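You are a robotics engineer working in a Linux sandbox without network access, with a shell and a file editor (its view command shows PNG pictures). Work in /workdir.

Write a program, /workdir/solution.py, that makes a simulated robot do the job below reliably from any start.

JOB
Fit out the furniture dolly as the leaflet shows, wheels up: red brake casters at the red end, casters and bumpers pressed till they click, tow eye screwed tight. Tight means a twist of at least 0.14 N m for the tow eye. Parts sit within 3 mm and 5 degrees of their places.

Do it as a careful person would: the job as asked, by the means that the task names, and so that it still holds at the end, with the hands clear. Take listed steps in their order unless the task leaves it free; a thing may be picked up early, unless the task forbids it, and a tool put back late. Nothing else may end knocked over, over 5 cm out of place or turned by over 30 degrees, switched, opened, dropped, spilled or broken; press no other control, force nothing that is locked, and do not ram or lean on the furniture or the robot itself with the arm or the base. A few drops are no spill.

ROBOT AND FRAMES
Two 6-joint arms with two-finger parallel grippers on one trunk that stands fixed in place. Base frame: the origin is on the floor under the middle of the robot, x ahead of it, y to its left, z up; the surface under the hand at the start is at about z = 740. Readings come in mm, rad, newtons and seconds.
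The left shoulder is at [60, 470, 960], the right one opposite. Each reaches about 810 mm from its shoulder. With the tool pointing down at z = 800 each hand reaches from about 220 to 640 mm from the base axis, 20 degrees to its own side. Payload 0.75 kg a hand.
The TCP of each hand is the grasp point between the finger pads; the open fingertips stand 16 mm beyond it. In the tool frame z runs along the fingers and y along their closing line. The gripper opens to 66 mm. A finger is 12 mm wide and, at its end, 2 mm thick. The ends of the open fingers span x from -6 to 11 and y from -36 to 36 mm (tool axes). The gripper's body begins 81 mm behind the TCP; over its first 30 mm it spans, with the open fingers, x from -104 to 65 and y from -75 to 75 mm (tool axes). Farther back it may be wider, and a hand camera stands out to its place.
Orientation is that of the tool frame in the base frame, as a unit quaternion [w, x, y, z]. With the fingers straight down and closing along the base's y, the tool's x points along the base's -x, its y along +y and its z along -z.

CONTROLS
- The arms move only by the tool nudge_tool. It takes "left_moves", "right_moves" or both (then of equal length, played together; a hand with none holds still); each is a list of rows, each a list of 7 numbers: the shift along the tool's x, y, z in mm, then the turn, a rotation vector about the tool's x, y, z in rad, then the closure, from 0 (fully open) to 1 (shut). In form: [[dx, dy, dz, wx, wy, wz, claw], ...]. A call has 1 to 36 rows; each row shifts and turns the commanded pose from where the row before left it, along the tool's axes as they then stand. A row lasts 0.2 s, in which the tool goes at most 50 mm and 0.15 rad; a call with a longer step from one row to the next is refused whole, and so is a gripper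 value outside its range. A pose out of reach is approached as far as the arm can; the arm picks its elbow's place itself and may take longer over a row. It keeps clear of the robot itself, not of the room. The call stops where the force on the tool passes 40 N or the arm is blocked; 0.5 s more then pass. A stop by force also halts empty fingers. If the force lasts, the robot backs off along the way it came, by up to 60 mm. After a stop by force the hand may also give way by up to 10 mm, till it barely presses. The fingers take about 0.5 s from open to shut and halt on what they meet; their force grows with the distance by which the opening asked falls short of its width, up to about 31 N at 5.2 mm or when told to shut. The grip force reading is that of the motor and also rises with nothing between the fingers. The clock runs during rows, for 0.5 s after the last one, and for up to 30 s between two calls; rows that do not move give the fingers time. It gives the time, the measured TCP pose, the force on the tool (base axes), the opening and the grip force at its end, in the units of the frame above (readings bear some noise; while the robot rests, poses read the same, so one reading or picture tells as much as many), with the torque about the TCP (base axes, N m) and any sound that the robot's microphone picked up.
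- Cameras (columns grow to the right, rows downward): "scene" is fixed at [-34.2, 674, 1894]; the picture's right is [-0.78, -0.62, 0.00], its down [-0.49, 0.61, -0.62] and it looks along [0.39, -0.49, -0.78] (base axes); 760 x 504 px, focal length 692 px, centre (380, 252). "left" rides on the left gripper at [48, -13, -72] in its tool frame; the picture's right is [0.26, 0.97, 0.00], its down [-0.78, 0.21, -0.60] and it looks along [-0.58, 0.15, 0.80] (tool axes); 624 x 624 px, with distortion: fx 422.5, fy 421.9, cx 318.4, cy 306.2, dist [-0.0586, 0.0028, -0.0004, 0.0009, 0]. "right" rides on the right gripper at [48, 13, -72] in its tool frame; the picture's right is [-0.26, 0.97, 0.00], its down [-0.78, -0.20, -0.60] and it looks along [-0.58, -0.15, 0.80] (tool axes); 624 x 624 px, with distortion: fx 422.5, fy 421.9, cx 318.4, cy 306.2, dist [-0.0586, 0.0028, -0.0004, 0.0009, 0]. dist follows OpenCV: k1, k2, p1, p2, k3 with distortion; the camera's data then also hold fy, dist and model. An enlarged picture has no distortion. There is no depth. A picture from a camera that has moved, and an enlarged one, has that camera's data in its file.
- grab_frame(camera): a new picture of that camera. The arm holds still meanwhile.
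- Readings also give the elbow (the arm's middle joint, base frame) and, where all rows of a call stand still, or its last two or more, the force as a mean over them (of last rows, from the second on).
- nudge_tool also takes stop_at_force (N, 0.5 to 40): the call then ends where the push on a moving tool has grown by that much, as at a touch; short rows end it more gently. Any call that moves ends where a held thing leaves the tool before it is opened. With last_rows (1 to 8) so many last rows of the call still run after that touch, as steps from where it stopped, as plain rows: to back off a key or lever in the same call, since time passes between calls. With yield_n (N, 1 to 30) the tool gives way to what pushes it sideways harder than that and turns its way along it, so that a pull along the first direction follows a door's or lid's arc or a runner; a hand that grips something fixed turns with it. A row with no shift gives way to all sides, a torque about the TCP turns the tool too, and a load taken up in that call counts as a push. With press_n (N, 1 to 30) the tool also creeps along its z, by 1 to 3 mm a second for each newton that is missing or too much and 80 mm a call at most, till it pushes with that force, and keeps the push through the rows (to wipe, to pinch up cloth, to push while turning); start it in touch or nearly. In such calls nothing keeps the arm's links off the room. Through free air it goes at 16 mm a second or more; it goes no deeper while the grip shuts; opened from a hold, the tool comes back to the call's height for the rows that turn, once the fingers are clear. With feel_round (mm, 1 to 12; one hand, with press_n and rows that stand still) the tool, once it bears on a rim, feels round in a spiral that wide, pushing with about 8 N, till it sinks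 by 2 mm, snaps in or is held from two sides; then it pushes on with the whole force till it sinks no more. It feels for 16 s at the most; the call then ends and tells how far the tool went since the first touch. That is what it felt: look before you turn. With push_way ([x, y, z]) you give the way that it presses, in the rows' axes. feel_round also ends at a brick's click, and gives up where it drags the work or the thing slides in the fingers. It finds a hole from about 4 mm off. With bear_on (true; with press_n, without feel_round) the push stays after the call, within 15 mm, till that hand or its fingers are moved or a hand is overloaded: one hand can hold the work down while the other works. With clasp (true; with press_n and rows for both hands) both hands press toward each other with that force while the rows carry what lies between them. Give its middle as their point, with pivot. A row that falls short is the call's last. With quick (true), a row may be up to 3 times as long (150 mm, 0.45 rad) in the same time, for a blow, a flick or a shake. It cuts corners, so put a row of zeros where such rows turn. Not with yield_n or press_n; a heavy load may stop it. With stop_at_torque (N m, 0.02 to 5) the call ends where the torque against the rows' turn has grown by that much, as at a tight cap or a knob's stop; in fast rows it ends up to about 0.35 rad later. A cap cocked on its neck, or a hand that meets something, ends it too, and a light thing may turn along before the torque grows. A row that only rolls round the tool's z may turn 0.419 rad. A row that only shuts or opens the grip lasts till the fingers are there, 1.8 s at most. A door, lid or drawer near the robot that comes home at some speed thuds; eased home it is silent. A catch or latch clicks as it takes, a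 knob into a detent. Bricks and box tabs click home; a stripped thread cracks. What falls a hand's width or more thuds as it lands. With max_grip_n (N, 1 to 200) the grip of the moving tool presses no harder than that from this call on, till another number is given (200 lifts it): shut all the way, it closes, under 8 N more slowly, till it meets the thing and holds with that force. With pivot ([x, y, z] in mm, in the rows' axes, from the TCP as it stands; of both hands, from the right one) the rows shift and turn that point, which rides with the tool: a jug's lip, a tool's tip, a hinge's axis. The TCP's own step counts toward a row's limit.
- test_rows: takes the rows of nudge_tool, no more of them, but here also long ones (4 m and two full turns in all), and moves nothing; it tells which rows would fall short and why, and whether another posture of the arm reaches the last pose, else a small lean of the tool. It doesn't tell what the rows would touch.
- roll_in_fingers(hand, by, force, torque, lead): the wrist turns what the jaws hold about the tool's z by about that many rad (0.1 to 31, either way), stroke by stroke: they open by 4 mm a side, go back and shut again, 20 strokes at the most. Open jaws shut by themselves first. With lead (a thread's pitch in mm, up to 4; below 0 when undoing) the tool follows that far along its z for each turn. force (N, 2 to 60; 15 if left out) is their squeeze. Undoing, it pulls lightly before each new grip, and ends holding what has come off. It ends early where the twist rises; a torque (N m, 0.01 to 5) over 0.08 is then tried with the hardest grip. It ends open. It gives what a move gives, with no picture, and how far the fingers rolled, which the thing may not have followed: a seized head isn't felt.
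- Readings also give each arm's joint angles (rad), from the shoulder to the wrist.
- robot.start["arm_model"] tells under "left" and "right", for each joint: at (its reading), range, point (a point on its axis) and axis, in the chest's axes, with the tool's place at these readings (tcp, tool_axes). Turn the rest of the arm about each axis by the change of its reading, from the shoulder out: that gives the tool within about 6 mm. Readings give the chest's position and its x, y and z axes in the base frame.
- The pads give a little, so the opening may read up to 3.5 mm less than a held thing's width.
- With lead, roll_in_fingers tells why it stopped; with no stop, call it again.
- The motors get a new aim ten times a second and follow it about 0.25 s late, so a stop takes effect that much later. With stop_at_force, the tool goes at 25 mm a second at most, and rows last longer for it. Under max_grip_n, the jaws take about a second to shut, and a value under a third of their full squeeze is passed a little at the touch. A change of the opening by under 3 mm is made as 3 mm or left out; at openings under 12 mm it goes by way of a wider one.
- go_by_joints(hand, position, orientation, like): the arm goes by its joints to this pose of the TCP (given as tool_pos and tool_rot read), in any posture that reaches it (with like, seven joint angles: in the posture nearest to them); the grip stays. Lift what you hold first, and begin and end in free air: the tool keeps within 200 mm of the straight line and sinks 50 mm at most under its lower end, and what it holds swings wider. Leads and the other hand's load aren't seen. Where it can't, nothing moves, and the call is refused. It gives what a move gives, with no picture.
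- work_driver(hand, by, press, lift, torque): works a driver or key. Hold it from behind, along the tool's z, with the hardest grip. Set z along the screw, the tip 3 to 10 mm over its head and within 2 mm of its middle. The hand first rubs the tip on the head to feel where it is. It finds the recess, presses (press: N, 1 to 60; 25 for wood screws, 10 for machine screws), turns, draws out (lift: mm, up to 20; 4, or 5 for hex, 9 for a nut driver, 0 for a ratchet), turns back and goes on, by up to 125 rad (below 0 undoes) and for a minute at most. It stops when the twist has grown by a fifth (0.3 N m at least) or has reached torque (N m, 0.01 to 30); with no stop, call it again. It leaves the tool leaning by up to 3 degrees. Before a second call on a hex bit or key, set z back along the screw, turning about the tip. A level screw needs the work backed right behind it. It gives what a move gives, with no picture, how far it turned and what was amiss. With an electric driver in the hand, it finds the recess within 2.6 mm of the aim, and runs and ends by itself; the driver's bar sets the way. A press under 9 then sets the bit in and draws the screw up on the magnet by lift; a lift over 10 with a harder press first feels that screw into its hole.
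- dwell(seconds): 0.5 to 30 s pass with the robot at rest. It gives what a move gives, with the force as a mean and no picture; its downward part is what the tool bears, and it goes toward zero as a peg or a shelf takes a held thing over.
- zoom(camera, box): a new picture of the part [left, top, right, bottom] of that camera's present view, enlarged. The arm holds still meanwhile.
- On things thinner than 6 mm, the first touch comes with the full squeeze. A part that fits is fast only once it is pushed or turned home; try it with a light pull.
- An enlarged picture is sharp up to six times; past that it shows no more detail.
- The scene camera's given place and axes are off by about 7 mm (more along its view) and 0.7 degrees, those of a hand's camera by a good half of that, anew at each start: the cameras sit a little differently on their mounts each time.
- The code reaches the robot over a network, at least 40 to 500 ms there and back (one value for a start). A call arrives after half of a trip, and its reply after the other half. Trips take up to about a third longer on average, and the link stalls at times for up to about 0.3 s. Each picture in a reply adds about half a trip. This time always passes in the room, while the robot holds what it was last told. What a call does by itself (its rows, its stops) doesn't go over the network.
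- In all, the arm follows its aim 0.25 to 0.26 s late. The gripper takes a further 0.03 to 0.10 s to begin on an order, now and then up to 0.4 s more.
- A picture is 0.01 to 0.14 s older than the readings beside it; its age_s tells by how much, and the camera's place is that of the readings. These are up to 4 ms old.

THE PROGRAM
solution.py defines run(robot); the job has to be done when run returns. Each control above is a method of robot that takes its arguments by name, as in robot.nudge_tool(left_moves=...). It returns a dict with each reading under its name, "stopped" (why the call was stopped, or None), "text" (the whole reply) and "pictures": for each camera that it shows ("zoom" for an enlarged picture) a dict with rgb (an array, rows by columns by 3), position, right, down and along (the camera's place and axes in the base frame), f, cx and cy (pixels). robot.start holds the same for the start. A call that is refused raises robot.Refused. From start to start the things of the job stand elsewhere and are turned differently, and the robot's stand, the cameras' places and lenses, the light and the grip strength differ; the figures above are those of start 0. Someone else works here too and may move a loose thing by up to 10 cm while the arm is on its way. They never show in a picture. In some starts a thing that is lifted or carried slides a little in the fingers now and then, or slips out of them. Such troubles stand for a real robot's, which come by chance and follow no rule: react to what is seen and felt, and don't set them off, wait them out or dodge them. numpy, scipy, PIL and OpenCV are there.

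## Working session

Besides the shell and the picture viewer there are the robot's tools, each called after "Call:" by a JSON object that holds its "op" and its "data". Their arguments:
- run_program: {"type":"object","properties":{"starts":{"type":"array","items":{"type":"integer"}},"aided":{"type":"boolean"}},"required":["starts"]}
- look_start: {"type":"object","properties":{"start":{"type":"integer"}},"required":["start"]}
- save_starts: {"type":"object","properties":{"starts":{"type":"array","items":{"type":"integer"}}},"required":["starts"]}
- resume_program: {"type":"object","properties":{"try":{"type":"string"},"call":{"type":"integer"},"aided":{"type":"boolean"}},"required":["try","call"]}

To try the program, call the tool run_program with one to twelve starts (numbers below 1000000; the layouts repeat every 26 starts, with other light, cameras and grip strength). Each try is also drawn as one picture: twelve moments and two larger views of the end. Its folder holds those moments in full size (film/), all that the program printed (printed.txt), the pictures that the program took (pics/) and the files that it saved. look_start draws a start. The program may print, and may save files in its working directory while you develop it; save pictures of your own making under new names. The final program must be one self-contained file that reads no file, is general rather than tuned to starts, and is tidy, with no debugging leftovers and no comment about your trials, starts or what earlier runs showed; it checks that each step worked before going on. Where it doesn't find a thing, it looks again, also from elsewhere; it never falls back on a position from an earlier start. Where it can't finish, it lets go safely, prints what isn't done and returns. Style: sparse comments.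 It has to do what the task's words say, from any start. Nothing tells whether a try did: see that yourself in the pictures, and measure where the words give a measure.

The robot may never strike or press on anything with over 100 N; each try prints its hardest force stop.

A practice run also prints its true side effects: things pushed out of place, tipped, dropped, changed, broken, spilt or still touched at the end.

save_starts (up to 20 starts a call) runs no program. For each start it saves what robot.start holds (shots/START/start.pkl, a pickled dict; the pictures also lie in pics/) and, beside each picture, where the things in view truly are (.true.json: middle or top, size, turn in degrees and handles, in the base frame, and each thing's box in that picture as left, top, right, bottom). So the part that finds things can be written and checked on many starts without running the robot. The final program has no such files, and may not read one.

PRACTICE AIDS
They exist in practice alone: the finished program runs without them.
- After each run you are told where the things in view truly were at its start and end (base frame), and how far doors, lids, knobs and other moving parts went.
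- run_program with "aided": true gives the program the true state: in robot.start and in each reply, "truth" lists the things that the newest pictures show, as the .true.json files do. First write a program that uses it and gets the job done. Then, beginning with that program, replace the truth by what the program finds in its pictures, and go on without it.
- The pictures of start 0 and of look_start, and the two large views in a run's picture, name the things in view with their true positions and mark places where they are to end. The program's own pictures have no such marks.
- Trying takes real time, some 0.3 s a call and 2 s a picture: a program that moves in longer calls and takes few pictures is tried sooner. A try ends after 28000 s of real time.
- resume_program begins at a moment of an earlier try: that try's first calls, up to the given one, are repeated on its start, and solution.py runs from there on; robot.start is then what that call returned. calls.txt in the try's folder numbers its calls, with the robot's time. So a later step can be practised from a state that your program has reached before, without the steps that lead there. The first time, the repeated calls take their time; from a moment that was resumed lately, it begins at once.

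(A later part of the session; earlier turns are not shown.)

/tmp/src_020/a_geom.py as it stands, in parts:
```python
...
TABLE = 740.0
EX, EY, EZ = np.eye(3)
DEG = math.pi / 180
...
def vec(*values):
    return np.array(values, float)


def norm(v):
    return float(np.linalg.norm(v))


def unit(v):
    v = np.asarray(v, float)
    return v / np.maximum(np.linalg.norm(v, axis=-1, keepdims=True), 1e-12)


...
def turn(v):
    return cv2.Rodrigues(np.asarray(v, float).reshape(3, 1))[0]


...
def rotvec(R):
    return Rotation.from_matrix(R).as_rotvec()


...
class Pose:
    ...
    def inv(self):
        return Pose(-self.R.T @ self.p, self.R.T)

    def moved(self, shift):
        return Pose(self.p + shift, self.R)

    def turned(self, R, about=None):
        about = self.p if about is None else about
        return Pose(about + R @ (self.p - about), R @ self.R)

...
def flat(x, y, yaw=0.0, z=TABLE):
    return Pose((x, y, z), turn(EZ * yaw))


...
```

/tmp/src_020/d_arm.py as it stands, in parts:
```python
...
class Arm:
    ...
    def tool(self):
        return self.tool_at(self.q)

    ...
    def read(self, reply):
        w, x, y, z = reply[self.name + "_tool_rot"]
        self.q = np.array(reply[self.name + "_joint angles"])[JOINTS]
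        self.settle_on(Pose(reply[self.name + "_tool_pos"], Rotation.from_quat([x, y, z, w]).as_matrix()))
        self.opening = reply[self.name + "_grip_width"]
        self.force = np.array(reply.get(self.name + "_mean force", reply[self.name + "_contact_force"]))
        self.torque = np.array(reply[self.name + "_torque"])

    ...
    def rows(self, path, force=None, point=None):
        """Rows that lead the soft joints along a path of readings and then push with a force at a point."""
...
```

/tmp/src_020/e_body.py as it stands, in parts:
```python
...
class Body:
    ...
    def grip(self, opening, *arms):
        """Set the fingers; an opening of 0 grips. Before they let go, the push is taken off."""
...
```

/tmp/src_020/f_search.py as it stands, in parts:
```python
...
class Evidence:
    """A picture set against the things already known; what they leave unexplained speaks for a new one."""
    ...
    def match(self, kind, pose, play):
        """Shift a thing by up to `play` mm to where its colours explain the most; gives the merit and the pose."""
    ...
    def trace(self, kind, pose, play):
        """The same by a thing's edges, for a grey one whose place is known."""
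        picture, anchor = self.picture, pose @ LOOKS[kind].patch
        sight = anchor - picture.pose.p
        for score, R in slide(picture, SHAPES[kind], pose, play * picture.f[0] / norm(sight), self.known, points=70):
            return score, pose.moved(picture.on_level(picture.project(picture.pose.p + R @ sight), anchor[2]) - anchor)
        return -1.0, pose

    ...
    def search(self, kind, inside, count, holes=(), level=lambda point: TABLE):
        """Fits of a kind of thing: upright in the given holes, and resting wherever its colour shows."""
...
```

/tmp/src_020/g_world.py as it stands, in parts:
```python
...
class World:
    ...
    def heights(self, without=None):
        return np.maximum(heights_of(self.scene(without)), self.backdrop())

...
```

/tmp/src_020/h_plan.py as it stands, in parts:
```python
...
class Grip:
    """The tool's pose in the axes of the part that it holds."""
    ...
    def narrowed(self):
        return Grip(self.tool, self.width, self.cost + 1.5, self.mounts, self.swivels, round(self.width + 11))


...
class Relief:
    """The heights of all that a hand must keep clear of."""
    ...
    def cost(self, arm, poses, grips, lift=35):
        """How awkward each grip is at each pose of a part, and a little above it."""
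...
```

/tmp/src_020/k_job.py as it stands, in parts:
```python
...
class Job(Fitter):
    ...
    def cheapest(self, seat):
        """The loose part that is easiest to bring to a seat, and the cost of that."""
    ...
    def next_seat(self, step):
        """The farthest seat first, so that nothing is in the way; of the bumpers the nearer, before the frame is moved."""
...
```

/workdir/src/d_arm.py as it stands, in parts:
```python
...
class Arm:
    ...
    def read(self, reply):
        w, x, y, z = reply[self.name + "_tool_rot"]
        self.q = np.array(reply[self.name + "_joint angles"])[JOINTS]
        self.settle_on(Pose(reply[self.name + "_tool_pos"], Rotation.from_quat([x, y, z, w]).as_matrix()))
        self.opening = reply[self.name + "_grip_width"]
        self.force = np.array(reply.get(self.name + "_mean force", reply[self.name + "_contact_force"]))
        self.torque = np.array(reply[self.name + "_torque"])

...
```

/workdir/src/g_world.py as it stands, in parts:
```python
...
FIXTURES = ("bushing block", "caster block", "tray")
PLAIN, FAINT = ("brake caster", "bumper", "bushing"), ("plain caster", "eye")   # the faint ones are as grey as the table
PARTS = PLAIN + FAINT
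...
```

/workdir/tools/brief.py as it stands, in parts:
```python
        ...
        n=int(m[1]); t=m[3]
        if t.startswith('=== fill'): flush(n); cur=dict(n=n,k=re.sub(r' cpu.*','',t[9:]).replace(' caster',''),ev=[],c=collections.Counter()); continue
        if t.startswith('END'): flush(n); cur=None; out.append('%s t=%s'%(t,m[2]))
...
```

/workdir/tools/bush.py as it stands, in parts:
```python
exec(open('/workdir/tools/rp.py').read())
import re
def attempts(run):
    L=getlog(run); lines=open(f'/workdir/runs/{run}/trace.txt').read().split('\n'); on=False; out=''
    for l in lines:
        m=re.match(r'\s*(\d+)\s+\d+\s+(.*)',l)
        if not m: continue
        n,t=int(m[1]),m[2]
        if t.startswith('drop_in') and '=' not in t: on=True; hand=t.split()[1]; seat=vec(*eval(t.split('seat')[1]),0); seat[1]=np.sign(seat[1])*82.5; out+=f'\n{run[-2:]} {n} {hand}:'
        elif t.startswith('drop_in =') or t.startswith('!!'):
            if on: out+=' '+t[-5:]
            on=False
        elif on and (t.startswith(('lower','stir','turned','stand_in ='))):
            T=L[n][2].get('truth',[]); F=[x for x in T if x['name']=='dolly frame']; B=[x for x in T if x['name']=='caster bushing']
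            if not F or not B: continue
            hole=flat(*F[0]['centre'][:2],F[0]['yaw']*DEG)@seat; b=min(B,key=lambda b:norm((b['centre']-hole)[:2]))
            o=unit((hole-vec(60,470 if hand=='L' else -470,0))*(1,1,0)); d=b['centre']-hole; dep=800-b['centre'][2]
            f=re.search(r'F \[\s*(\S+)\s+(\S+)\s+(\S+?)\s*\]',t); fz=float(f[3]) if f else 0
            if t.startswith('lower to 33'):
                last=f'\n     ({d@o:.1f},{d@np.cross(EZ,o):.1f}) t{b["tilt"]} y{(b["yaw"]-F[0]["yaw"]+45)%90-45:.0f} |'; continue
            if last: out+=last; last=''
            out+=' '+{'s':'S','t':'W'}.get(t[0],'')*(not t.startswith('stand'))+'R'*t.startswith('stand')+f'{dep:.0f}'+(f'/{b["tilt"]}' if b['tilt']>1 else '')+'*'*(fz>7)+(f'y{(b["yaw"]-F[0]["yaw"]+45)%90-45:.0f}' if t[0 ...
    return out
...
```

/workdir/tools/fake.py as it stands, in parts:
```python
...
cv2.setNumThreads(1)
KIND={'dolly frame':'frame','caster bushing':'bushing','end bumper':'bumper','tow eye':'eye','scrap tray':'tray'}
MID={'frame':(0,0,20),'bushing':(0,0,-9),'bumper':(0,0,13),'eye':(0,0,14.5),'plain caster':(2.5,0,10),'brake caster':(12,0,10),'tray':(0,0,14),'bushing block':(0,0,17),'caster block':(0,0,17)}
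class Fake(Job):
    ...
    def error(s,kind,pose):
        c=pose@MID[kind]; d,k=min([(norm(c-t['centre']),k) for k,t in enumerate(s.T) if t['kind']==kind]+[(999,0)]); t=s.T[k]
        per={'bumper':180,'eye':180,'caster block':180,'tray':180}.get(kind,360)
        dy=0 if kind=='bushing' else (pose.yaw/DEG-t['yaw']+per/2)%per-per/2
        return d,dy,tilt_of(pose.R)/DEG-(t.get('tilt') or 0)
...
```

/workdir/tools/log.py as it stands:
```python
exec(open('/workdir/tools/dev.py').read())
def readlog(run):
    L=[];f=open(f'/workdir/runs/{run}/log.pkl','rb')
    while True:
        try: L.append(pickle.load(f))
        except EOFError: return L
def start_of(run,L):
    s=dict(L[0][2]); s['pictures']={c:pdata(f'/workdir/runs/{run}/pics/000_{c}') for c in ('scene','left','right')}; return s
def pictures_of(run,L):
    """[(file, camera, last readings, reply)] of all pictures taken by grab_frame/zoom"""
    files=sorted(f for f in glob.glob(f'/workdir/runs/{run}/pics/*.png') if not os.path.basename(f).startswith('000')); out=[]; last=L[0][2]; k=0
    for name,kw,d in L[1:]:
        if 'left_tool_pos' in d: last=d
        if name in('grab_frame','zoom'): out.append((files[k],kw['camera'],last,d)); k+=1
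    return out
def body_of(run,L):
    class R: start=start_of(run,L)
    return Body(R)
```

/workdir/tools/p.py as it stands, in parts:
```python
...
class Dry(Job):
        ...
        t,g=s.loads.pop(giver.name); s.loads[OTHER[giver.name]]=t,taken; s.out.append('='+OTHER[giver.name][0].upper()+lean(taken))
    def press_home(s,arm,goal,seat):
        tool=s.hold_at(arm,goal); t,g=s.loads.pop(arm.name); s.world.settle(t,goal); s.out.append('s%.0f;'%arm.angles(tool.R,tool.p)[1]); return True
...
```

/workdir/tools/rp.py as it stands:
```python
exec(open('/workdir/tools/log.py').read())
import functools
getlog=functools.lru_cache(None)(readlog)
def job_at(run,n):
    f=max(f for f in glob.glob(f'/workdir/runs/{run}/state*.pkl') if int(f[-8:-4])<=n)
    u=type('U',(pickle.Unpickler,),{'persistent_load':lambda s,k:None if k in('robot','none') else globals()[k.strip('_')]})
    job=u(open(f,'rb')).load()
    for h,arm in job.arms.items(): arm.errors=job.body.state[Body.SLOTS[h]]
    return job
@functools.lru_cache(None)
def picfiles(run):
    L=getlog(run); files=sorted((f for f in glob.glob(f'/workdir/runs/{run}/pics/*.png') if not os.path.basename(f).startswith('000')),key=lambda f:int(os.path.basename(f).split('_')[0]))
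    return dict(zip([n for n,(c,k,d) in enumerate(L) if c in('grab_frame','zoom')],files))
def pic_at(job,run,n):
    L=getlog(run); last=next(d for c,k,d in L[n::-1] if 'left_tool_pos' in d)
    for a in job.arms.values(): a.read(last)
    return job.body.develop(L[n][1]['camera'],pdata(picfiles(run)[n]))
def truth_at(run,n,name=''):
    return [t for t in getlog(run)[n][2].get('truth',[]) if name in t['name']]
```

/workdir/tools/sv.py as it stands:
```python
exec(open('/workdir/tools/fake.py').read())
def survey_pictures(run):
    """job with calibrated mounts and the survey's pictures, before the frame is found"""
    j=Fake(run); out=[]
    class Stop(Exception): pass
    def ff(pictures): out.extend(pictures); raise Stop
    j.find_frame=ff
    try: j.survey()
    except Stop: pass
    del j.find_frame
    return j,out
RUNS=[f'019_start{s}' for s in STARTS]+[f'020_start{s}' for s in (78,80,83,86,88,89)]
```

```bash
cd /workdir; grep -n "wriggle\|drop_in L\|drop_in R" runs/020_start80/trace.txt runs/020_start78/trace.txt | cut -d: -f3 | cut -c1-70 | head -48 | paste - - ; cat > /tmp/b3.py <<'EOF'
exec(open('/workdir/tools/rp.py').read())
import re
OFF={'plain caster':(2.5,0,10),'brake caster':(12,0,10),'end bumper':(0,0,13)}
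for run in '020_start78 020_start80 020_start86 020_start89 020_start83 018_start29 018_start30 018_start32'.split():
    L=getlog(run); on=False; rows=[]
    for l in open(f'/workdir/runs/{run}/trace.txt'):
        m=re.match(r'\s*(\d+)\s+\d+\s+(.*)',l)
        if not m: continue
        n,t=int(m[1]),m[2]
        if t.startswith('=== fill'): name=t[9:].split(' cpu')[0].replace('bumper','end bumper')
        if t.startswith('press_home') and '=' not in t:
            on=True; hand=t.split()[1]; seat=vec(*eval(t.split('seat')[1]),0); seat[1]=np.sign(seat[1])*82.5; rows.append([]); 
        elif t.startswith(('!!','enter =')): on=False
        elif on and t.startswith('lower'):
            T=L[n][2].get('truth',[]); F=[x for x in T if x['name']=='dolly frame']; B=[x for x in T if x['name']==name]
            if not F or not B: continue
            hole=flat(*F[0]['centre'][:2],F[0]['yaw']*DEG)@seat; b=min(B,key=lambda b:norm((b['centre']-hole)[:2]))
            o=unit((hole-vec(60,470 if hand=='L' else -470,0))*(1,1,0)); d=b['centre']-turn(EZ*b['yaw']*DEG)@OFF[name]-hole
            g=re.search(r'rad (\S+) tan (\S+) h (\S+)',t); R=qR(L[n][2][('left' if hand=='L' else 'right')+'_tool_rot'])
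            look=unit((R@vec(-.58,.15*(1 if hand=='L' else -1),.8))*(1,1,0)); e=d*(1,1,0)-float(g[1])*o-float(g[2])*np.cross(EZ,o)
            rows[-1].append((name,e@look,e@np.cross(EZ,look),b['centre'][2]-(775 if 'bum' in name else 801)-float(g[3]),b['tilt']))
    print(run[-2:],' | '.join(r[0][0][:5]+' n%d %.1f %.1f dz %.1f t%.0f'%(len(r),*np.mean([x[1:] for x in r[:3]],0)) for r in rows if r))
EOF
python /tmp/b3.py
```

```text
 237  585  drop_in L (551,12,41|-129/0) seat[-125, 82]	 249  609     wriggle L (551,12,41|-129/0)
 249  609     wriggle = (551,12,41|-129/0)	 263  632     wriggle L (551,13,41|-129/0)
 263  632     wriggle = (551,13,41|-129/0)	 278  657     wriggle L (553,13,41|-129/0)
 278  657     wriggle = (553,13,41|-129/0)	 305  695  drop_in L (542,177,41|-9/0) seat[-125, -82]
 317  718     wriggle L (542,177,41|-9/0)	 317  718     wriggle = (542,177,41|-9/0)
 329  738     wriggle L (542,177,41|-9/0)	 329  738     wriggle = (542,177,41|-9/0)
 342  760    wriggle L (542,177,41|-9/0)	 342  760    wriggle = (542,177,41|-9/0)
 357  786  drop_in R (302,-1,41|15/0) seat[125, 82]	 398  854  drop_in L (293,165,41|159/0) seat[125, -82]
 255  580  drop_in L (487,-58,41|91/0) seat[125, -82]	 269  608     wriggle L (486,-58,41|91/0)
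 270  611     wriggle = (486,-58,41|115/0)	 285  635     wriggle L (486,-58,41|115/0)
 286  638     wriggle = (486,-58,41|85/0)	 300  660     wriggle L (488,-58,41|85/0)
 301  662     wriggle = (488,-58,41|109/0)	 330  704  drop_in L (566,86,41|115/0) seat[125, 82]
 342  726     wriggle L (566,87,41|115/0)	 343  729     wriggle = (566,87,41|85/0)
 357  751     wriggle L (566,87,41|85/0)	 358  754     wriggle = (566,87,41|115/0)
 375  779     wriggle L (567,87,41|115/0)	 376  782     wriggle = (567,87,41|85/0)
 385  794     wriggle L (564,87,41|85/0)	 386  797     wriggle = (564,87,41|115/0)
 447  888  drop_in L (310,-33,41|-33/0) seat[-125, -82]	 471  922  drop_in L (335,130,41|-153/0) seat[-125, 82]
 483  944     wriggle L (335,130,41|-153/0)	 483  944     wriggle = (335,130,41|-153/0)
 492  956     wriggle L (335,130,41|-153/0)	 492  956     wriggle = (335,130,41|-153/0)
 502  969     wriggle L (336,130,41|-153/0)	 502  969     wriggle = (336,130,41|-153/0)
 514  986     wriggle L (333,130,41|-153/0)	 514  986     wriggle = (333,130,41|-153/0)
 523  998     wriggle L (334,131,41|-153/0)	 523  998     wriggle = (334,131,41|-153/0)
 534 1012     wriggle L (334,128,41|-153/0)	 534 1012     wriggle = (334,128,41|-153/0)
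 546 1028    wriggle L (329,130,41|-152/0)	 546 1028    wriggle = (329,130,41|-152/0)
78 end b n4 -1.2 -0.8 dz 0.3 t1 | end b n4 0.1 -0.2 dz -0.3 t1 | plain n5 -0.4 -0.1 dz -0.6 t2 | plain n5 -1.3 1.0 dz 0.2 t1 | brake n7 -0.2 -0.6 dz -0.6 t2 | brake n4 -1.1 -0.9 dz -0.2 t2
80 end b n5 0.2 -0.1 dz 0.2 t1 | end b n4 -0.1 0.5 dz -0.2 t1 | plain n6 0.2 -0.2 dz -1.2 t3 | plain n5 0.1 0.4 dz -1.2 t3 | brake n8 -1.6 0.4 dz -0.1 t2 | brake n6 0.0 -0.7 dz 0.0 t2
86 end b n7 0.3 -0.3 dz 0.1 t1 | end b n4 0.2 -0.5 dz 0.0 t0 | plain n6 -1.1 -0.6 dz -0.2 t2 | plain n4 0.4 -0.3 dz -0.5 t2 | brake n5 -0.9 0.0 dz 0.7 t2 | brake n8 2.5 -0.1 dz 1.6 t1
89 end b n5 0.0 -0.4 dz 1.0 t0 | end b n5 -0.3 0.1 dz -0.0 t1
83 end b n5 0.3 -0.1 dz -0.4 t1 | end b n5 0.0 -0.0 dz 0.3 t1
29 end b n6 0.2 0.1 dz 0.3 t0 | end b n5 0.6 -0.5 dz -0.5 t1 | plain n27 2.6 0.3 dz -1.5 t6 | plain n4 0.2 -1.7 dz 1.5 t1 | brake n5 -0.5 -0.1 dz -0.2 t4 | brake n4 -1.1 1.3 dz 0.0 t4
30 end b n4 -0.1 -0.5 dz -0.5 t0 | end b n7 -0.7 -0.4 dz -0.2 t0 | plain n4 2.0 -2.6 dz 2.2 t3 | plain n5 0.9 -2.3 dz -0.1 t3 | brake n28 1.6 -2.5 dz 0.5 t3 | brake n4 -2.4 0.5 dz -0.4 t2
32 end b n4 -1.5 0.4 dz 0.4 t1 | end b n4 0.3 -0.1 dz -0.3 t1 | plain n5 -0.1 0.2 dz -0.7 t3 | plain n5 -1.1 -0.1 dz -0.2 t0 | brake n4 -0.6 0.3 dz -0.2 t2 | brake n5 -0.1 -0.5 dz -0.7 t2
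```

```bash
cd /workdir; cat > /tmp/w1.py <<'EOF'
exec(open('/workdir/tools/rp.py').read())
for run,n,p,yaw in (('020_start80',237,(551,12),-129),('020_start78',471,(335,130),-153)):
    job=job_at(run,n); arm=job.arms['left']; L=getlog(run); arm.read(L[n+6][2])
    goal=flat(*p,yaw*DEG,TABLE+41); thing=job.cheapest(job.next_seat(job.steps[2]))[1]
    held=goal.moved(EZ*33); grip=Grip(held.inv()@arm.tool,26.5,mounts=62); print(grip.tool.p)
    rel=Relief(job.world.heights(thing)); poses=[goal.turned(turn(EZ*a*DEG)) for a in (-30,-24,-12,0,12,24,30)]
    for g in (grip,grip.narrowed()): print(g.gape,rel.cost(arm,poses,[g],0)[:,0],rel.cost(arm,poses,[g])[:,0])
EOF
python /tmp/w1.py; cat src/g_world.py | sed -n 1,243p
```

```text
[ 0.44  0.48 16.26]
50 [1.84 1.35 0.85 0.74 0.93 1.57 2.17] [1.84 1.35 0.85 0.74 0.93 1.57 2.17]
38 [3.34 2.85 2.35 2.24 2.43 3.07 3.67] [3.34 2.85 2.35 2.24 2.43 3.07 3.67]
[-2.13 -0.4  12.66]
50 [inf inf inf inf inf inf inf] [inf inf inf inf inf inf inf]
38 [inf inf inf inf inf inf inf] [inf inf inf inf inf inf inf]


# ---------------------------------------------------------------- what stands on the table

FIXTURES = ("bushing block", "caster block", "tray")
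PLAIN, FAINT = ("brake caster", "bumper", "bushing"), ("plain caster", "eye")   # the faint ones are as grey as the table
PARTS = PLAIN + FAINT
WANTED = {"bushing block": 1, "caster block": 1, "tray": 1, "brake caster": 2, "plain caster": 2, "bumper": 2, "bushing": 4, "eye": 1}
FULL_MERIT = {"frame": 12000, "bushing block": 3000, "caster block": 2000, "tray": 6000, "brake caster": 700,
              "plain caster": 500, "bumper": 1500, "bushing": 300, "eye": 150}
FULL_SCORE = {"frame": 0.7, "caster block": 0.7, "tray": 0.8, "brake caster": 0.85, "plain caster": 0.85, "eye": 0.85}
CELL, MAP_LOW, MAP_HIGH = 3.0, vec(90, -720), vec(870, 690)
MAP = np.stack(np.meshgrid(*[np.arange(a, b, CELL) for a, b in zip(MAP_LOW, MAP_HIGH)], indexing="ij"), -1)
MAP_POINTS = np.dstack([MAP, np.full(MAP.shape[:2], TABLE)])


def spun(pose, step=20, period=360):
    return [pose.turned(turn(EZ * angle * DEG)) for angle in range(0, period, step)]


def cells_of(points):
    at = np.clip(np.rint((points[..., :2] - MAP_LOW) / CELL).astype(int), 0, np.subtract(MAP.shape[:2], 1))
    return at[..., 0], at[..., 1]


def heights_of(scene):
    heights = np.full(MAP.shape[:2], TABLE, np.float32)
    tops = [pose @ solid.corners for solids, pose in scene for solid in solids]
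    for corners in sorted(tops, key=lambda corners: corners[:, 2].max()):
        outline = cv2.convexHull(np.stack(cells_of(corners)[::-1], 1).astype(np.int32))
        cv2.fillConvexPoly(heights, outline, float(max(corners[:, 2].max(), TABLE)))
    return heights


def widened(heights, radius):
    size = 2 * round(radius / CELL) + 1
    return cv2.dilate(heights, cv2.getStructuringElement(cv2.MORPH_ELLIPSE, (size, size)))


def room_from(blocked):
    return ndimage.distance_transform_edt(~blocked) * CELL


def quality(kind, fit):
    return fit.score / FULL_SCORE.get(kind, 1) * min(fit.merit / FULL_MERIT[kind], 1)


class Thing:
    """A block or a part. One that sits on the frame keeps its pose in the frame's axes."""

    def __init__(self, kind, pose):
        self.kind, self.fitted, self.failed = kind, False, []
        self.place(pose)

    def place(self, pose, body=None):
        self.local, self.body = pose, body

    @property
    def pose(self):
        return self.body.frame @ self.local if self.body else self.local

    @property
    def middle(self):
        corners = LOOKS[self.kind].corners
        return self.pose @ ((corners.min(0) + corners.max(0)) / 2)


class Find:
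    """What one picture suggests, and its fits in the pictures that have been asked about it."""

    def __init__(self, kind, fit, evidence, odds):
        self.kind, self.fit, self.evidence, self.odds = kind, fit, evidence, odds
        self.middle, self.checks = Thing(kind, fit.pose).middle, {}

    @property
    def quality(self):
        return self.odds * quality(self.kind, self.fit)


class World:
    def __init__(self, body):
        self.body, self.things, self.first_yaw = body, [], body.frame.yaw
        self.front, self.left, self.refuted = 240.0, 520.0, []
        self.clear = np.zeros(MAP.shape[:2], bool)
        self.beyond, self.leeway = np.zeros(MAP.shape[:2]), np.inf

    def of(self, *kinds):
        return [thing for thing in self.things if thing.kind in kinds]

    def loose(self, *kinds):
        return [thing for thing in self.of(*kinds) if not thing.fitted]

    def missing(self, kinds=PARTS):
        return [kind for kind in kinds if len(self.of(kind)) < WANTED[kind]]

    def scene(self, without=None, near=None):
        things = [thing for thing in self.things if thing is not without
                  and (near is None or norm((thing.middle - near)[:2]) < 190)]
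        return [(SHAPES["frame"], self.body.frame)] + [(SHAPES[thing.kind], thing.pose) for thing in things]

    def inside(self, points):
        right = min([thing.pose.p[1] - 230 for thing in self.of("caster block")], default=-560)
        x, y = points[..., 0], points[..., 1]
        return (x > self.front - 15) & (x < 790) & (y > right) & (y < self.left + 15) & (self.beyond[cells_of(points)] < self.leeway)

    def holes(self, kind, without=None):
        """The free holes in which this kind of part can stand."""
        holes = []
        if kind in (*CASTERS, "eye"):
            holes += [block.pose @ hole for block in self.of("caster block") for hole in CASTER_HOLES]
        if kind == "bushing":
            holes += [self.body.frame @ socket for socket in SOCKETS]
            holes += [block.pose @ hole for block in self.of("bushing block") for hole in BUSHING_HOLES]
        if kind == "eye":
            holes += [self.body.frame @ (INSERT + 4 * EZ)] + [block.pose @ EYE_HOLE for block in self.of("bushing block")]
        taken = [thing.pose.p for thing in self.things if thing is not without and thing.kind not in FIXTURES]
        return [hole for hole in holes if all(norm(hole - point) > 20 for point in taken)]

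    def in_hole(self, thing, pose):
        return tilt_of(pose.R) < 20 * DEG and any(norm(pose.p - hole) < 7 for hole in self.holes(thing.kind, thing))

    def block_under(self, point):
        for block in self.of(*FIXTURES[:2]):
            if np.all(np.abs(block.pose.inv() @ point - EZ * BLOCK_TOP) < (50, 68, 6)):
                return block

    def settle(self, thing, pose):
        """Note where a loose thing is. On the frame it goes along with it, and a block takes along what stands in it."""
        for part in self.loose(*PARTS) if thing.kind in FIXTURES else ():
            if self.block_under(part.pose.p) is thing:
                part.place(pose @ thing.pose.inv() @ part.pose)
        local = self.body.frame.inv() @ pose
        carried = abs(local.p[0]) < 165 and abs(local.p[1]) < 112 and (local @ LOOKS[thing.kind].corners)[:, 2].min() > 6
        thing.place(*((local, self.body) if carried else (pose,)))

    def level(self):
        """A function for the height of what a part could rest on at a point."""
        heights = heights_of(self.scene()[:1] + [(SHAPES[block.kind], block.pose) for block in self.of(*FIXTURES)])
        return lambda point: heights[cells_of(point)]

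    def finds(self, picture, kinds):
        """What a picture suggests of the missing things of these kinds."""
        if not self.missing(kinds):
            return []
        found, level, evidence = [], self.level(), Evidence(picture, self.scene(), even="tray" not in kinds)
        for kind in self.missing(kinds):
            count, holes = WANTED[kind] - len(self.of(kind)) + 3, self.holes(kind)
            for fit in evidence.search(kind, self.inside, count, holes, level if kind in PARTS else lambda point: TABLE):
                if norm(fit.pose.p - picture.pose.p) > 400 and any(kind == k and norm(fit.pose.p - p) < 20 for k, p in self.refuted):
                    continue
                upright = tilt_of(fit.pose.R) < 20 * DEG
                odds = 1.0 if upright != (kind in CASTERS) else 0.6 if kind == "eye" else 0.85
                found.append(Find(kind, fit, evidence, 1.15 if upright and any(norm(fit.pose.p - hole) < 7 for hole in holes) else odds))
        return found

    def has_room_for(self, find):
        rivals, room = (FIXTURES, 70) if find.kind in FIXTURES else (PARTS, 20)
        return self.missing([find.kind]) and all(norm(find.middle - other.middle) > room for other in self.of(*rivals))

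    def map_table(self, pictures, leeway):
        """Find the table's edges, where it is bare, and the job's area; parts are then sought up to `leeway` mm beyond that."""
        taken = heights_of(self.scene()) > TABLE
        xs, ys = MAP[taken].T
        fronts, lefts, unshaded, clear = [], [], room_from(taken) > 20, np.zeros_like(taken)
        for picture in pictures:
            evidence = Evidence(picture, self.scene())
            pixels = picture.project(MAP_POINTS)
            seen = picture.has_in_view(MAP_POINTS) & (sample(evidence.bare.astype(np.float32), pixels / evidence.STEP) > 0.99)
            clear |= seen & (sample(evidence.unexplained.astype(np.float32), pixels / evidence.STEP) < 2.5)
            tone = np.where((seen & unshaded)[..., None], tones(picture.colours(pixels)) * (1, 2.5, 2.5), np.nan)
            rows, columns = MAP[:, 0, 0], MAP[0, :, 1]
            fronts += first_edge(tone[rows < xs.min() + 15][::-1][:, np.abs(columns) < 420], rows[rows < xs.min() + 15][::-1])
            lefts += first_edge(tone[(rows > xs.min()) & (rows < 760)][:, columns > ys.max() - 15].swapaxes(0, 1),
                                columns[columns > ys.max() - 15])
        self.front = sorted(fronts)[len(fronts) // 2] if fronts else xs.min() - 10
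        self.left = sorted(lefts)[(len(lefts) - 1) // 2] if lefts else ys.max() + 10
        # Behind and to the right of the job's things stand the leaflet and other work.
        outline = np.concatenate([MAP[taken], [(MAP_LOW[0], ys.min() - 30), (MAP_LOW[0], MAP_HIGH[1]), (xs.max() - 30, MAP_HIGH[1])]])
        area = np.zeros(MAP.shape[:2], np.uint8)
        cv2.fillConvexPoly(area, cv2.convexHull(np.stack(cells_of(outline)[::-1], 1).astype(np.int32)), 1)
        self.beyond, self.leeway = room_from(area > 0), leeway
        self.clear = (ndimage.binary_closing(clear, iterations=2) | ndimage.binary_dilation(taken, iterations=5))
        self.clear &= (MAP[..., 0] > self.front) & (MAP[..., 1] < self.left) & (self.beyond < 10)

    def backdrop(self):
        return (TABLE + np.clip(2.2 * (self.beyond - 18), 0, 190)).astype(np.float32)

    def heights(self, without=None):
        return np.maximum(heights_of(self.scene(without)), self.backdrop())

    def on_table(self, thing, stances=None, avoid=False, count=16, arms=None):
        """Poses of a part at bare places on the table, spread out, those that the arms reach best first."""
        if stances is None:
            stances = [LOOKS[thing.kind].stances[(1 if thing.pose.R[2, 1] < 0 else 2) if thing.kind in CASTERS else 0]]
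        turned = []
        for stance in stances:
            corners = stance @ LOOKS[thing.kind].corners
            turned += [spin @ stance.moved(-(corners.min(0) + corners.max(0)) / 2 * (1, 1, 0)) for spin in spun(Pose(), 30)]
        outlines = np.array([pose @ part_points(thing.kind) for pose in turned])
        room = room_from(~self.clear | (heights_of(self.scene(thing)) > TABLE) | avoid)
        points = MAP_POINTS[::3, ::3][room[::3, ::3] > 30]
        far = np.max([np.linalg.norm(points - arm.shoulder, axis=1) for arm in arms or self.body.arms.values()], 0)
        spots, poses = [], []
        far = np.maximum(far, 480) + 50 * self.hazard(thing, points)
        for point in points[np.argsort(far - 2 * np.minimum(room[cells_of(points)], 65))]:
            if len(spots) < count and all(norm(point - spot) > 30 + 4 * len(spots) for spot in spots):
                fitting = np.flatnonzero(room[cells_of(outlines + point)].min(1) > 16)
                spots += [point] * bool(len(fitting))
                poses += [turned[k].moved(point) for k in fitting]
        return poses

    def rests(self, thing, goal, due):
        """Poses in which a part may be set down on its way; in the frame only if its step is due."""
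        holes = [hole for hole in self.holes(thing.kind, thing) if (due or self.block_under(hole)) and (norm(hole - goal) > 20 or thing.kind == "eye")]
        poses = [pose for hole in holes for pose in spun(Pose(hole), 30)]
        if thing.kind in CASTERS:
            others = [other.pose @ AXLE for other in self.loose(*CASTERS) if other is not thing]
            poses = [pose for pose in poses if all(norm(pose @ AXLE - axle) > 60 for axle in others)]
        if thing.kind in (*CASTERS, "eye"):
            return poses + (self.on_table(thing, count=10) if tilt_of(thing.pose.R) > 60 * DEG else [])
        poses += self.on_table(thing)
        # What lies the wrong way up is turned over in two steps.
        if thing.kind == "bumper" and tilt_of(thing.pose.R) > 60 * DEG:
            poses += self.on_table(thing, LOOKS["bumper"].stances[3:], count=5)
        if thing.kind == "bushing" and tilt_of(thing.pose.R) > 120 * DEG:
            poses += self.on_table(thing, LOOKS["bushing"].stances[1:2], count=5)
        return poses

    def hazard(self, thing, points):
        """The cost of leaving a part at each of these points: on the table a bushing may topple and roll."""
        x, y, z = points.T
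        margin = np.minimum(x - self.front, self.left - y)
        return (thing.kind == "bushing") * (z < TABLE + SHANK + 3) * (1 + np.maximum(130 - margin, 0) / 30)


def first_edge(tone, places):
    """The first place at which the tone changes along the whole of a line, as a list of one or none."""
    change = tone[3:] - tone[:-3]
    strength = [norm(np.median(line[np.isfinite(line[:, 0])], 0)) if np.isfinite(line[:, 0]).sum() > 0.4 * len(line) else -1 for line in change]
    for k in range(2, len(strength) - 1):
        if strength[k] > 0.05 and strength[k] >= strength[k + 1] and 0 <= strength[k - 2] < strength[k]:
            return [(places[k] + places[k + 3]) / 2]
    return []
```

```bash
cd /workdir; python - <<'EOF'
exec(open('/workdir/tools/rp.py').read())
import re
run='020_start83'; L=getlog(run)
for l in open(f'runs/{run}/trace.txt'):
    n=int(l[:4])
    if 91<=n<=160 and (' . ' not in l or ' eye ' in l):
        T=[t for t in L[n][2].get('truth',[]) if t['name']=='tow eye']
        print(l[:4],l[10:].strip()[:95],'' if ' . ' in l or not T else '  T %s y%.0f t%d'%(T[0]['centre'],T[0]['yaw'],T[0]['tilt']))
print([t for t in L[150][2]['truth'] if 'frame' in t['name']])
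EOF
```

```text
  91 sits L bumper(512,78,22|90/0) seat[-152, 0] = -0.1   T [636.0, 162.0, 789.0] y-97 t0
  91 press_home = True   T [636.0, 162.0, 789.0] y-97 t0
  91 === fill eye cpu 39   T [636.0, 162.0, 789.0] y-97 t0
  91 first  = (5.6 left grip45 (0,0,-740|28/0))   T [636.0, 162.0, 789.0] y-97 t0
  91 cheapest seat[0, -82] = (5.6 eye(637,164,33|83/1))   T [636.0, 162.0, 789.0] y-97 t0
  91 take eye(637,164,33|83/1) True   T [636.0, 162.0, 789.0] y-97 t0
  91 first  = (5.6 left grip45 (0,0,-740|28/0))   T [636.0, 162.0, 789.0] y-97 t0
  93 . eye 1.03/160 moved [-0.3  0.5  0.1] 1deg true[0, -2, 0]/0 
  93 . eye 1.04/160 moved [ 0.1 -0.2 -0.2] 1deg true[0, -2, 0]/0 
  93 first  = (5.6 left grip45 (0,0,-740|28/0))   T [636.0, 162.0, 789.0] y-97 t0
  95 . eye 0.86/242 moved [ 0.7 -1.9 -0.4] 2deg true[-2, 0, 1]/0 
  98 trim 2 [-1.1  2.  -3.9] -> [0.8 0.3 0.7]   T [636.0, 162.0, 789.0] y-97 t0
  99 grip [18.6]   T [635.0, 162.0, 789.0] y-97 t1
 101 !! Trouble take the eye was not gripped well   T [635.0, 162.0, 789.0] y-97 t0
 101 empty_hands   T [635.0, 162.0, 789.0] y-97 t0
 103 === fill eye cpu 39   T [635.0, 162.0, 789.0] y-97 t0
 103 first  = (5.8 left grip-45 (0,0,-740|28/0))   T [635.0, 162.0, 789.0] y-97 t0
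 103 cheapest seat[0, -82] = (5.8 eye(637,161,34|82/1))   T [635.0, 162.0, 789.0] y-97 t0
 103 take eye(637,161,34|82/1) True   T [635.0, 162.0, 789.0] y-97 t0
 103 first  = (5.8 left grip-45 (0,0,-740|28/0))   T [635.0, 162.0, 789.0] y-97 t0
 105 . eye 0.80/159 moved [-1.3  1.9  0.6] 2deg true[-1, -1, 0]/0 
 105 . eye 0.82/159 moved [0.  0.1 0.5] 0deg true[-1, -1, -1]/0 
 105 first  = (5.6 left grip-45 (0,0,-740|28/0))   T [635.0, 162.0, 789.0] y-97 t0
 107 . eye 0.67/235 moved [ 1.   1.6 -0.3] 13deg true[-2, -3, 0]/0 
 109 trim 1 [-0.8  1.   2.3] -> [0.6 0.6 0.4]   T [635.0, 162.0, 789.0] y-97 t0
 110 grip [6.7]   T [637.0, 161.0, 789.0] y-83 t0
 112 next left = (3.7 rest (429,-75,45|150/0) None)   T [635.0, 162.0, 805.0] y-83 t1
 112 set_down L (429,-75,45|150/0)   T [635.0, 162.0, 805.0] y-83 t1
 112 approach L (429,-75,41|150/0) 16.0   T [635.0, 162.0, 805.0] y-83 t1
 118 lower to 16.0 f0: rad -0.8 tan -1.7 h 14.1 0.5deg F [-5.8 12.5  3.7] open 6.7   T [428.0, -89.0, 809.0] y-31 t1
 119 lower to 16.0 f0: rad 1.6 tan 2.8 h 18.3 0.5deg F [-0.5  0.9  2. ] open 6.7   T [433.0, -88.0, 813.0] y-30 t1
 121 lower to 16.0 f0: rad -2.3 tan -0.8 h 11.6 0.7deg F [-3.3  5.5  2.6] open 6.7   T [428.0, -87.0, 807.0] y-30 t1
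 122 lower to 16.0 f0: rad -1.9 tan 1.0 h 12.4 0.6deg F [-3.9  8.3  1.3] open 6.7   T [430.0, -86.0, 807.0] y-30 t1
 123 lower to 4.0 f0: rad 1.7 tan -0.3 h 11.6 0.5deg F [-6.3 13.2  9.6] open 6.7   T [430.0, -90.0, 807.0] y-30 t1
 124 lower to 5.6 f0: rad 2.0 tan -0.4 h 11.6 0.5deg F [-5.8 12.9  8.8] open 6.7   T [430.0, -90.0, 807.0] y-30 t1
 125 lower to 5.6 f2: rad 2.2 tan -0.4 h 11.6 0.6deg F [-0.7  1.7  9.8] open 6.7   T [431.0, -90.0, 807.0] y-30 t0
 128 lower to 16.6 f0: rad 0.0 tan -1.2 h 18.8 0.3deg F [ 1.7 -4.   2.6] open 6.7   T [429.0, -77.0, 814.0] y-30 t1
 129 lower to 16.6 f0: rad -0.7 tan 1.3 h 14.5 0.3deg F [-6.4 12.3  3.4] open 6.7   T [431.0, -75.0, 810.0] y-30 t1
 130 lower to 4.6 f0: rad 4.6 tan -1.2 h 11.4 1.0deg F [-0.1  0.4  4.3] open 6.7   T [431.0, -80.0, 807.0] y-30 t1
 131 lower to 5.6 f0: rad 4.0 tan -0.6 h 11.4 0.8deg F [ 0.2 -3.6  5.8] open 6.7   T [431.0, -80.0, 807.0] y-31 t1
 132 lower to 5.6 f2: rad 3.7 tan 0.1 h 11.4 1.2deg F [ 1.7 -7.5  8.4] open 6.7   T [431.0, -79.0, 807.0] y-30 t1
 133 stir: rad 3.6 tan -0.5 h 10.9 1.6deg F [-0.2  2.   7.9] open 6.7   T [431.0, -79.0, 807.0] y-30 t4
 134 lower to 5.6 f0: rad 2.4 tan -0.5 h 11.0 0.8deg F [-0.6 -2.2  5.8] open 6.7   T [430.0, -78.0, 807.0] y-29 t4
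 135 lower to 5.6 f2: rad 2.3 tan -0.7 h 10.7 0.7deg F [-1.8  1.4  8.3] open 7.0   T [430.0, -78.0, 807.0] y-29 t5
 136 lower to 5.6 f3: rad 2.3 tan -0.7 h 10.7 0.7deg F [-2.5  1.3 10. ] open 7.0   T [430.0, -78.0, 807.0] y-29 t5
 137 stir: rad 2.4 tan -0.5 h 10.5 1.0deg F [ 1.5 -2.4  8.7] open 7.0   T [430.0, -78.0, 807.0] y-28 t10
 138 lower to 5.6 f0: rad 1.8 tan -0.4 h 10.2 0.8deg F [-0.8 -1.1  8. ] open 7.0   T [430.0, -77.0, 807.0] y-28 t11
 139 lower to 5.6 f2: rad 1.7 tan -0.3 h 10.2 0.8deg F [-0.1 -2.2  8.3] open 7.0   T [430.0, -77.0, 807.0] y-27 t11
 142 lower to 16.6 f0: rad -0.0 tan -0.8 h 16.1 0.1deg F [-6.  12.6  3.7] open 7.0   T [428.0, -76.0, 812.0] y-28 t11
 143 lower to 16.6 f0: rad 1.2 tan 1.3 h 16.6 0.1deg F [-4.9  9.7  3.6] open 7.0   T [431.0, -76.0, 813.0] y-27 t11
 144 lower to 4.6 f0: rad 3.2 tan -2.0 h 10.8 0.6deg F [-2.4  3.7  7.2] open 7.0   T [429.0, -79.0, 807.0] y-28 t12
 145 lower to 5.6 f0: rad 3.5 tan -1.2 h 10.7 0.7deg F [-3.5  4.6  5.9] open 7.0   T [430.0, -79.0, 807.0] y-27 t12
 146 lower to 5.6 f2: rad 3.6 tan -1.1 h 10.6 0.6deg F [-5.5  9.3  8.7] open 7.0   T [430.0, -79.0, 807.0] y-28 t12
 147 stir: rad 3.7 tan -2.8 h 8.8 1.3deg F [ 3.9 -7.2  5.7] open 7.0   T [428.0, -79.0, 806.0] y-29 t22
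 148 lower to 5.6 f0: rad 2.4 tan -3.1 h 7.9 0.4deg F [ 0.2 -2.2  3.7] open 7.0   T [426.0, -78.0, 806.0] y-30 t26
 149 lower to 5.6 f2: rad 2.2 tan -2.8 h 7.9 0.5deg F [-0.2 -2.2  5.1] open 7.0   T [427.0, -78.0, 806.0] y-30 t26
 150 lower to 5.6 f3: rad 1.4 tan -2.3 h 7.7 0.2deg F [-1.2 -2.1  8. ] open 7.0   T [426.0, -77.0, 805.0] y-30 t28
 151 lower to 5.6 f4: rad 1.5 tan -2.2 h 7.7 0.4deg F [ 0.3 -4.8  7.6] open 7.0   T [426.0, -77.0, 805.0] y-29 t28
 153 take eye(429,-75,49|150/0) True   T [412.0, -50.0, 788.0] y63 t103
 153 first  = (0.5 right grip-0 (0,0,-740|0/0))   T [412.0, -50.0, 788.0] y63 t103
 157 . eye 0.50/133 moved [-1.4 23.5  0.4] 2deg true[-15, 1, -16]/103 
 157 . eye 0.50/140 moved [-2.2 23.6  0.2] 1deg true[-15, 1, -16]/103 
 157 !! Trouble take the eye is not where it was   T [412.0, -50.0, 788.0] y63 t103
 157 empty_hands   T [412.0, -50.0, 788.0] y63 t103
 159 === fill eye cpu 42   T [412.0, -50.0, 788.0] y63 t103
[{'name': 'dolly frame', 'centre': [510.0, -75.0, 760.0], 'size': [320.0, 220.0, 41.0], 'yaw': -90.0, 'tilt': 0, 'foot_top_z': [740.0, 781.0]}]
```

```bash
cd /workdir
for r in 78 80; do grep -B7 "not between" runs/020_start$r/trace.txt | cut -c1-120; done
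```

```text
  42   80  take bumper(349,-181,-1|22/1) True
  42   80   first  = (0.0 right grip28 (0,0,-740|0/0))
  44  114   . bumper 1.00/293 moved [-0.3 -0.8 -0.2] 0deg true[-1, 1, 1]/0
  44  114   . bumper 1.00/293 moved [ 0. -0. -0.] 0deg true[-1, 1, 1]/0
  44  114   . bumper 1.00/156 moved [-0.1  0.  -0.3] 0deg true[-1, 1, 2]/0
  44  114   first  = (0.0 right grip28 (0,0,-740|0/0))
  46  117   . bumper 0.20/90 moved [ -5.  -12.9   1.2] 3deg true[14, -38, 0]/0
  47  118  !! Trouble take the bumper is not between the fingers
--
 656 1208   . caster block 1.01/150 moved [ 0.1 -3.7 -0.4] 2deg true[-5, 3, 1]/0
 656 1208   . tray 0.52/103 moved [-3.7  1.2  3.4] 0deg 
 656 1208   . plain caster 0.57/123 moved [ 3.  -2.4 -0.5] 2deg true[-2, 4, 0]/93
 656 1208   . plain caster 0.57/119 moved [ 0.2 -0.2 -0.1] 0deg true[-3, 5, 0]/93
 656 1208   . plain caster 0.57/119 moved [ 0.6  7.1 -0.3] 9deg true[-3, 4, 0]/93
 656 1208   first  = (7.3 right grip105 (0,0,-740|0/0))
 658 1213   . plain caster 0.23/49 moved [  4.1 -10.1   1.5] 3deg true[-7, 13, -2]/93
 659 1215  !! Trouble take the plain caster is not between the fingers
 455  966   first  = (0.9 right grip38 (0,0,-740|0/0))
 458  978   . caster block 1.02/248 moved [-1.8 -1.8 -0.5] 0deg true[0, -1, -1]/0
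 458  978   . brake caster 0.67/92 moved [-2.6 -1.1  2.8] 1deg true[1, -1, -3]/91
 458  978   . plain caster 0.90/123 moved [ 0.3  0.7 -0.3] 1deg true[1, -1, -1]/0
 458  978   . plain caster 0.90/121 moved [ 0.   0.  -0.1] 0deg true[1, -1, -1]/0
 458  978   first  = (0.9 right grip38 (0,0,-740|0/0))
 460  982   . plain caster 0.48/184 moved [ 0.9  0.4 -1.8] 1deg true[0, -1, 1]/0
 461  983  !! Trouble take the plain caster is not between the fingers
--
 509 1084  take brake caster(329,-143,16|-120/93) True
 509 1084   first  = (5.3 right grip105 (0,0,-740|0/0))
 511 1088   . brake caster 0.33/75 moved [-9.2  4.7  0.3] 10deg true[-38, -25, -2]/91
 511 1088   . brake caster 0.34/78 moved [-9.4  4.8  0.6] 10deg true[-38, -25, -2]/91
 511 1088   . brake caster 0.37/84 moved [-11.7   6.4  -1.6] 11deg true[-36, -48, 1]/91
 511 1088   first  = (5.8 right grip105 (0,0,-740|0/0))
 513 1094   . brake caster 0.43/148 moved [ 2.5 -0.1  0.2] 6deg true[2, -4, 1]/91
 514 1095  !! Trouble take the brake caster is not between the fingers
--
 582 1240  take brake caster(349,-155,16|120/93) True
 582 1240   first  = (5.3 right grip105 (0,0,-740|0/0))
 584 1246   . brake caster 0.34/81 moved [8.4 1.4 0.5] 9deg true[0, 42, -2]/91
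 584 1246   . brake caster 0.35/81 moved [8.7 1.5 0.3] 9deg true[0, 42, -2]/91
 584 1246   . brake caster 0.37/84 moved [10.8  2.6 -0.2] 10deg true[-21, 52, 0]/91
 584 1246   first  = (5.8 right grip105 (0,0,-740|0/0))
 586 1252   . brake caster 0.48/165 moved [-0.1 -1.6 -0.1] 6deg true[-2, -3, 1]/91
 587 1254  !! Trouble take the brake caster is not between the fingers
```

```bash
cd /workdir; cat > /tmp/f2.py <<'EOF'
exec(open('/workdir/tools/sv.py').read())
for run in RUNS[int(sys.argv[1])::2]:
    j,pics=survey_pictures(run)
    j.T=[t for t in j.T if t['kind']!='frame']+[t for t in j.T if t['kind']=='frame'][:1]
    t=time.process_time(); ev=[Evidence(p,[]) for p in pics]
    fits=sorted((f for e in ev for f in e.search('frame',j.world.inside,2)),key=lambda f:-f.rank); rivals=[]
    same=lambda a,b: norm(a.p-b.p)<60 and norm(rotvec(a.R.T@b.R))<15*DEG
    for f in fits:
        if len(rivals)<4 and not any(same(f.pose,r.pose) for r in rivals): rivals.append(f)
    t1=time.process_time()
    print(run,[(np.round(j.error('frame',r.pose)[:2]).astype(int).tolist(),int(sum(f.rank for f in fits if same(f.pose,r.pose))),int(sum(e.match('frame',r.pose,40)[0] for e in ev)/1000)) for r in rivals],'%.0f %.0f'%(t1-t,time.process_time()-t1),flush=True)
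EOF
(python /tmp/f2.py 0 > /tmp/f2a.txt &  python /tmp/f2.py 1 > /tmp/f2b.txt; wait); cat /tmp/f2a.txt /tmp/f2b.txt
```

```text
019_start26 [([8, 1], 649, 408), ([27, 178], 10, 154), ([45, -90], 5, 56), ([58, 85], 3, 24)] 18 1
019_start53 [([7, 1], 805, 511), ([177, 1], 3, -17), ([59, -2], 346, 327), ([199, -21], 3, -141)] 20 1
019_start55 [([11, -2], 1239, 467), ([3, 178], 14, 237), ([142, -19], 0, -348), ([66, -150], 0, -176)] 15 1
019_start57 [([14, 1], 1028, 499), ([161, -177], 82, -108), ([221, 176], 6, -184), ([209, 151], 3, -201)] 18 1
019_start59 [([14, 4], 1310, 455), ([238, 90], 31, -91), ([160, -173], 15, -3), ([193, -86], 2, -130)] 17 1
019_start62 [([16, 1], 869, 501), ([171, 0], 173, -161), ([74, -95], 9, 53), ([191, -93], 5, -179)] 18 1
020_start78 [([17, -1], 1192, 509), ([53, -97], 6, 36), ([65, 84], 0, -16), ([71, 7], 26, 160)] 17 1
020_start83 [([6, 0], 989, 539), ([163, -178], 89, -154), ([84, 93], 16, 66), ([204, 91], 1, -126)] 15 1
020_start88 [([17, -4], 597, 414), ([171, 0], 89, -137), ([186, -3], 48, -122), ([73, -180], 38, 118)] 17 1
019_start34 [([6, 0], 832, 339), ([68, 88], 24, -131), ([168, 1], 11, -65), ([60, 0], 133, 227)] 17 1
019_start54 [([23, 5], 1071, 275), ([19, 180], 30, 151), ([172, 5], 9, -60), ([110, -159], 0, -97)] 16 1
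019_start56 [([44, 4], 953, 360), ([53, -88], 23, 61), ([226, 96], 4, -155), ([127, -177], 3, 2)] 17 1
019_start58 [([11, 0], 1398, 408), ([73, -1], 54, 210), ([71, -94], 3, 5), ([29, 173], 2, 126)] 19 1
019_start61 [([13, 1], 1072, 423), ([54, -174], 16, 83), ([67, -88], 16, -80), ([93, 6], 43, 12)] 16 1
019_start63 [([32, 2], 1057, 367), ([172, 3], 89, -75), ([164, 9], 8, -121), ([157, 0], 5, -27)] 17 1
020_start80 [([24, 6], 650, 314), ([40, 1], 610, 336), ([98, -177], 25, 79), ([187, 96], 6, -161)] 17 1
020_start86 [([5, -5], 1509, 399), ([191, 176], 22, -98), ([166, -2], 16, -143), ([42, 13], 954, 130)] 15 1
020_start89 [([35, 2], 675, 289), ([167, -178], 79, -52), ([154, 7], 0, -90), ([72, 4], 219, 140)] 14 1
```

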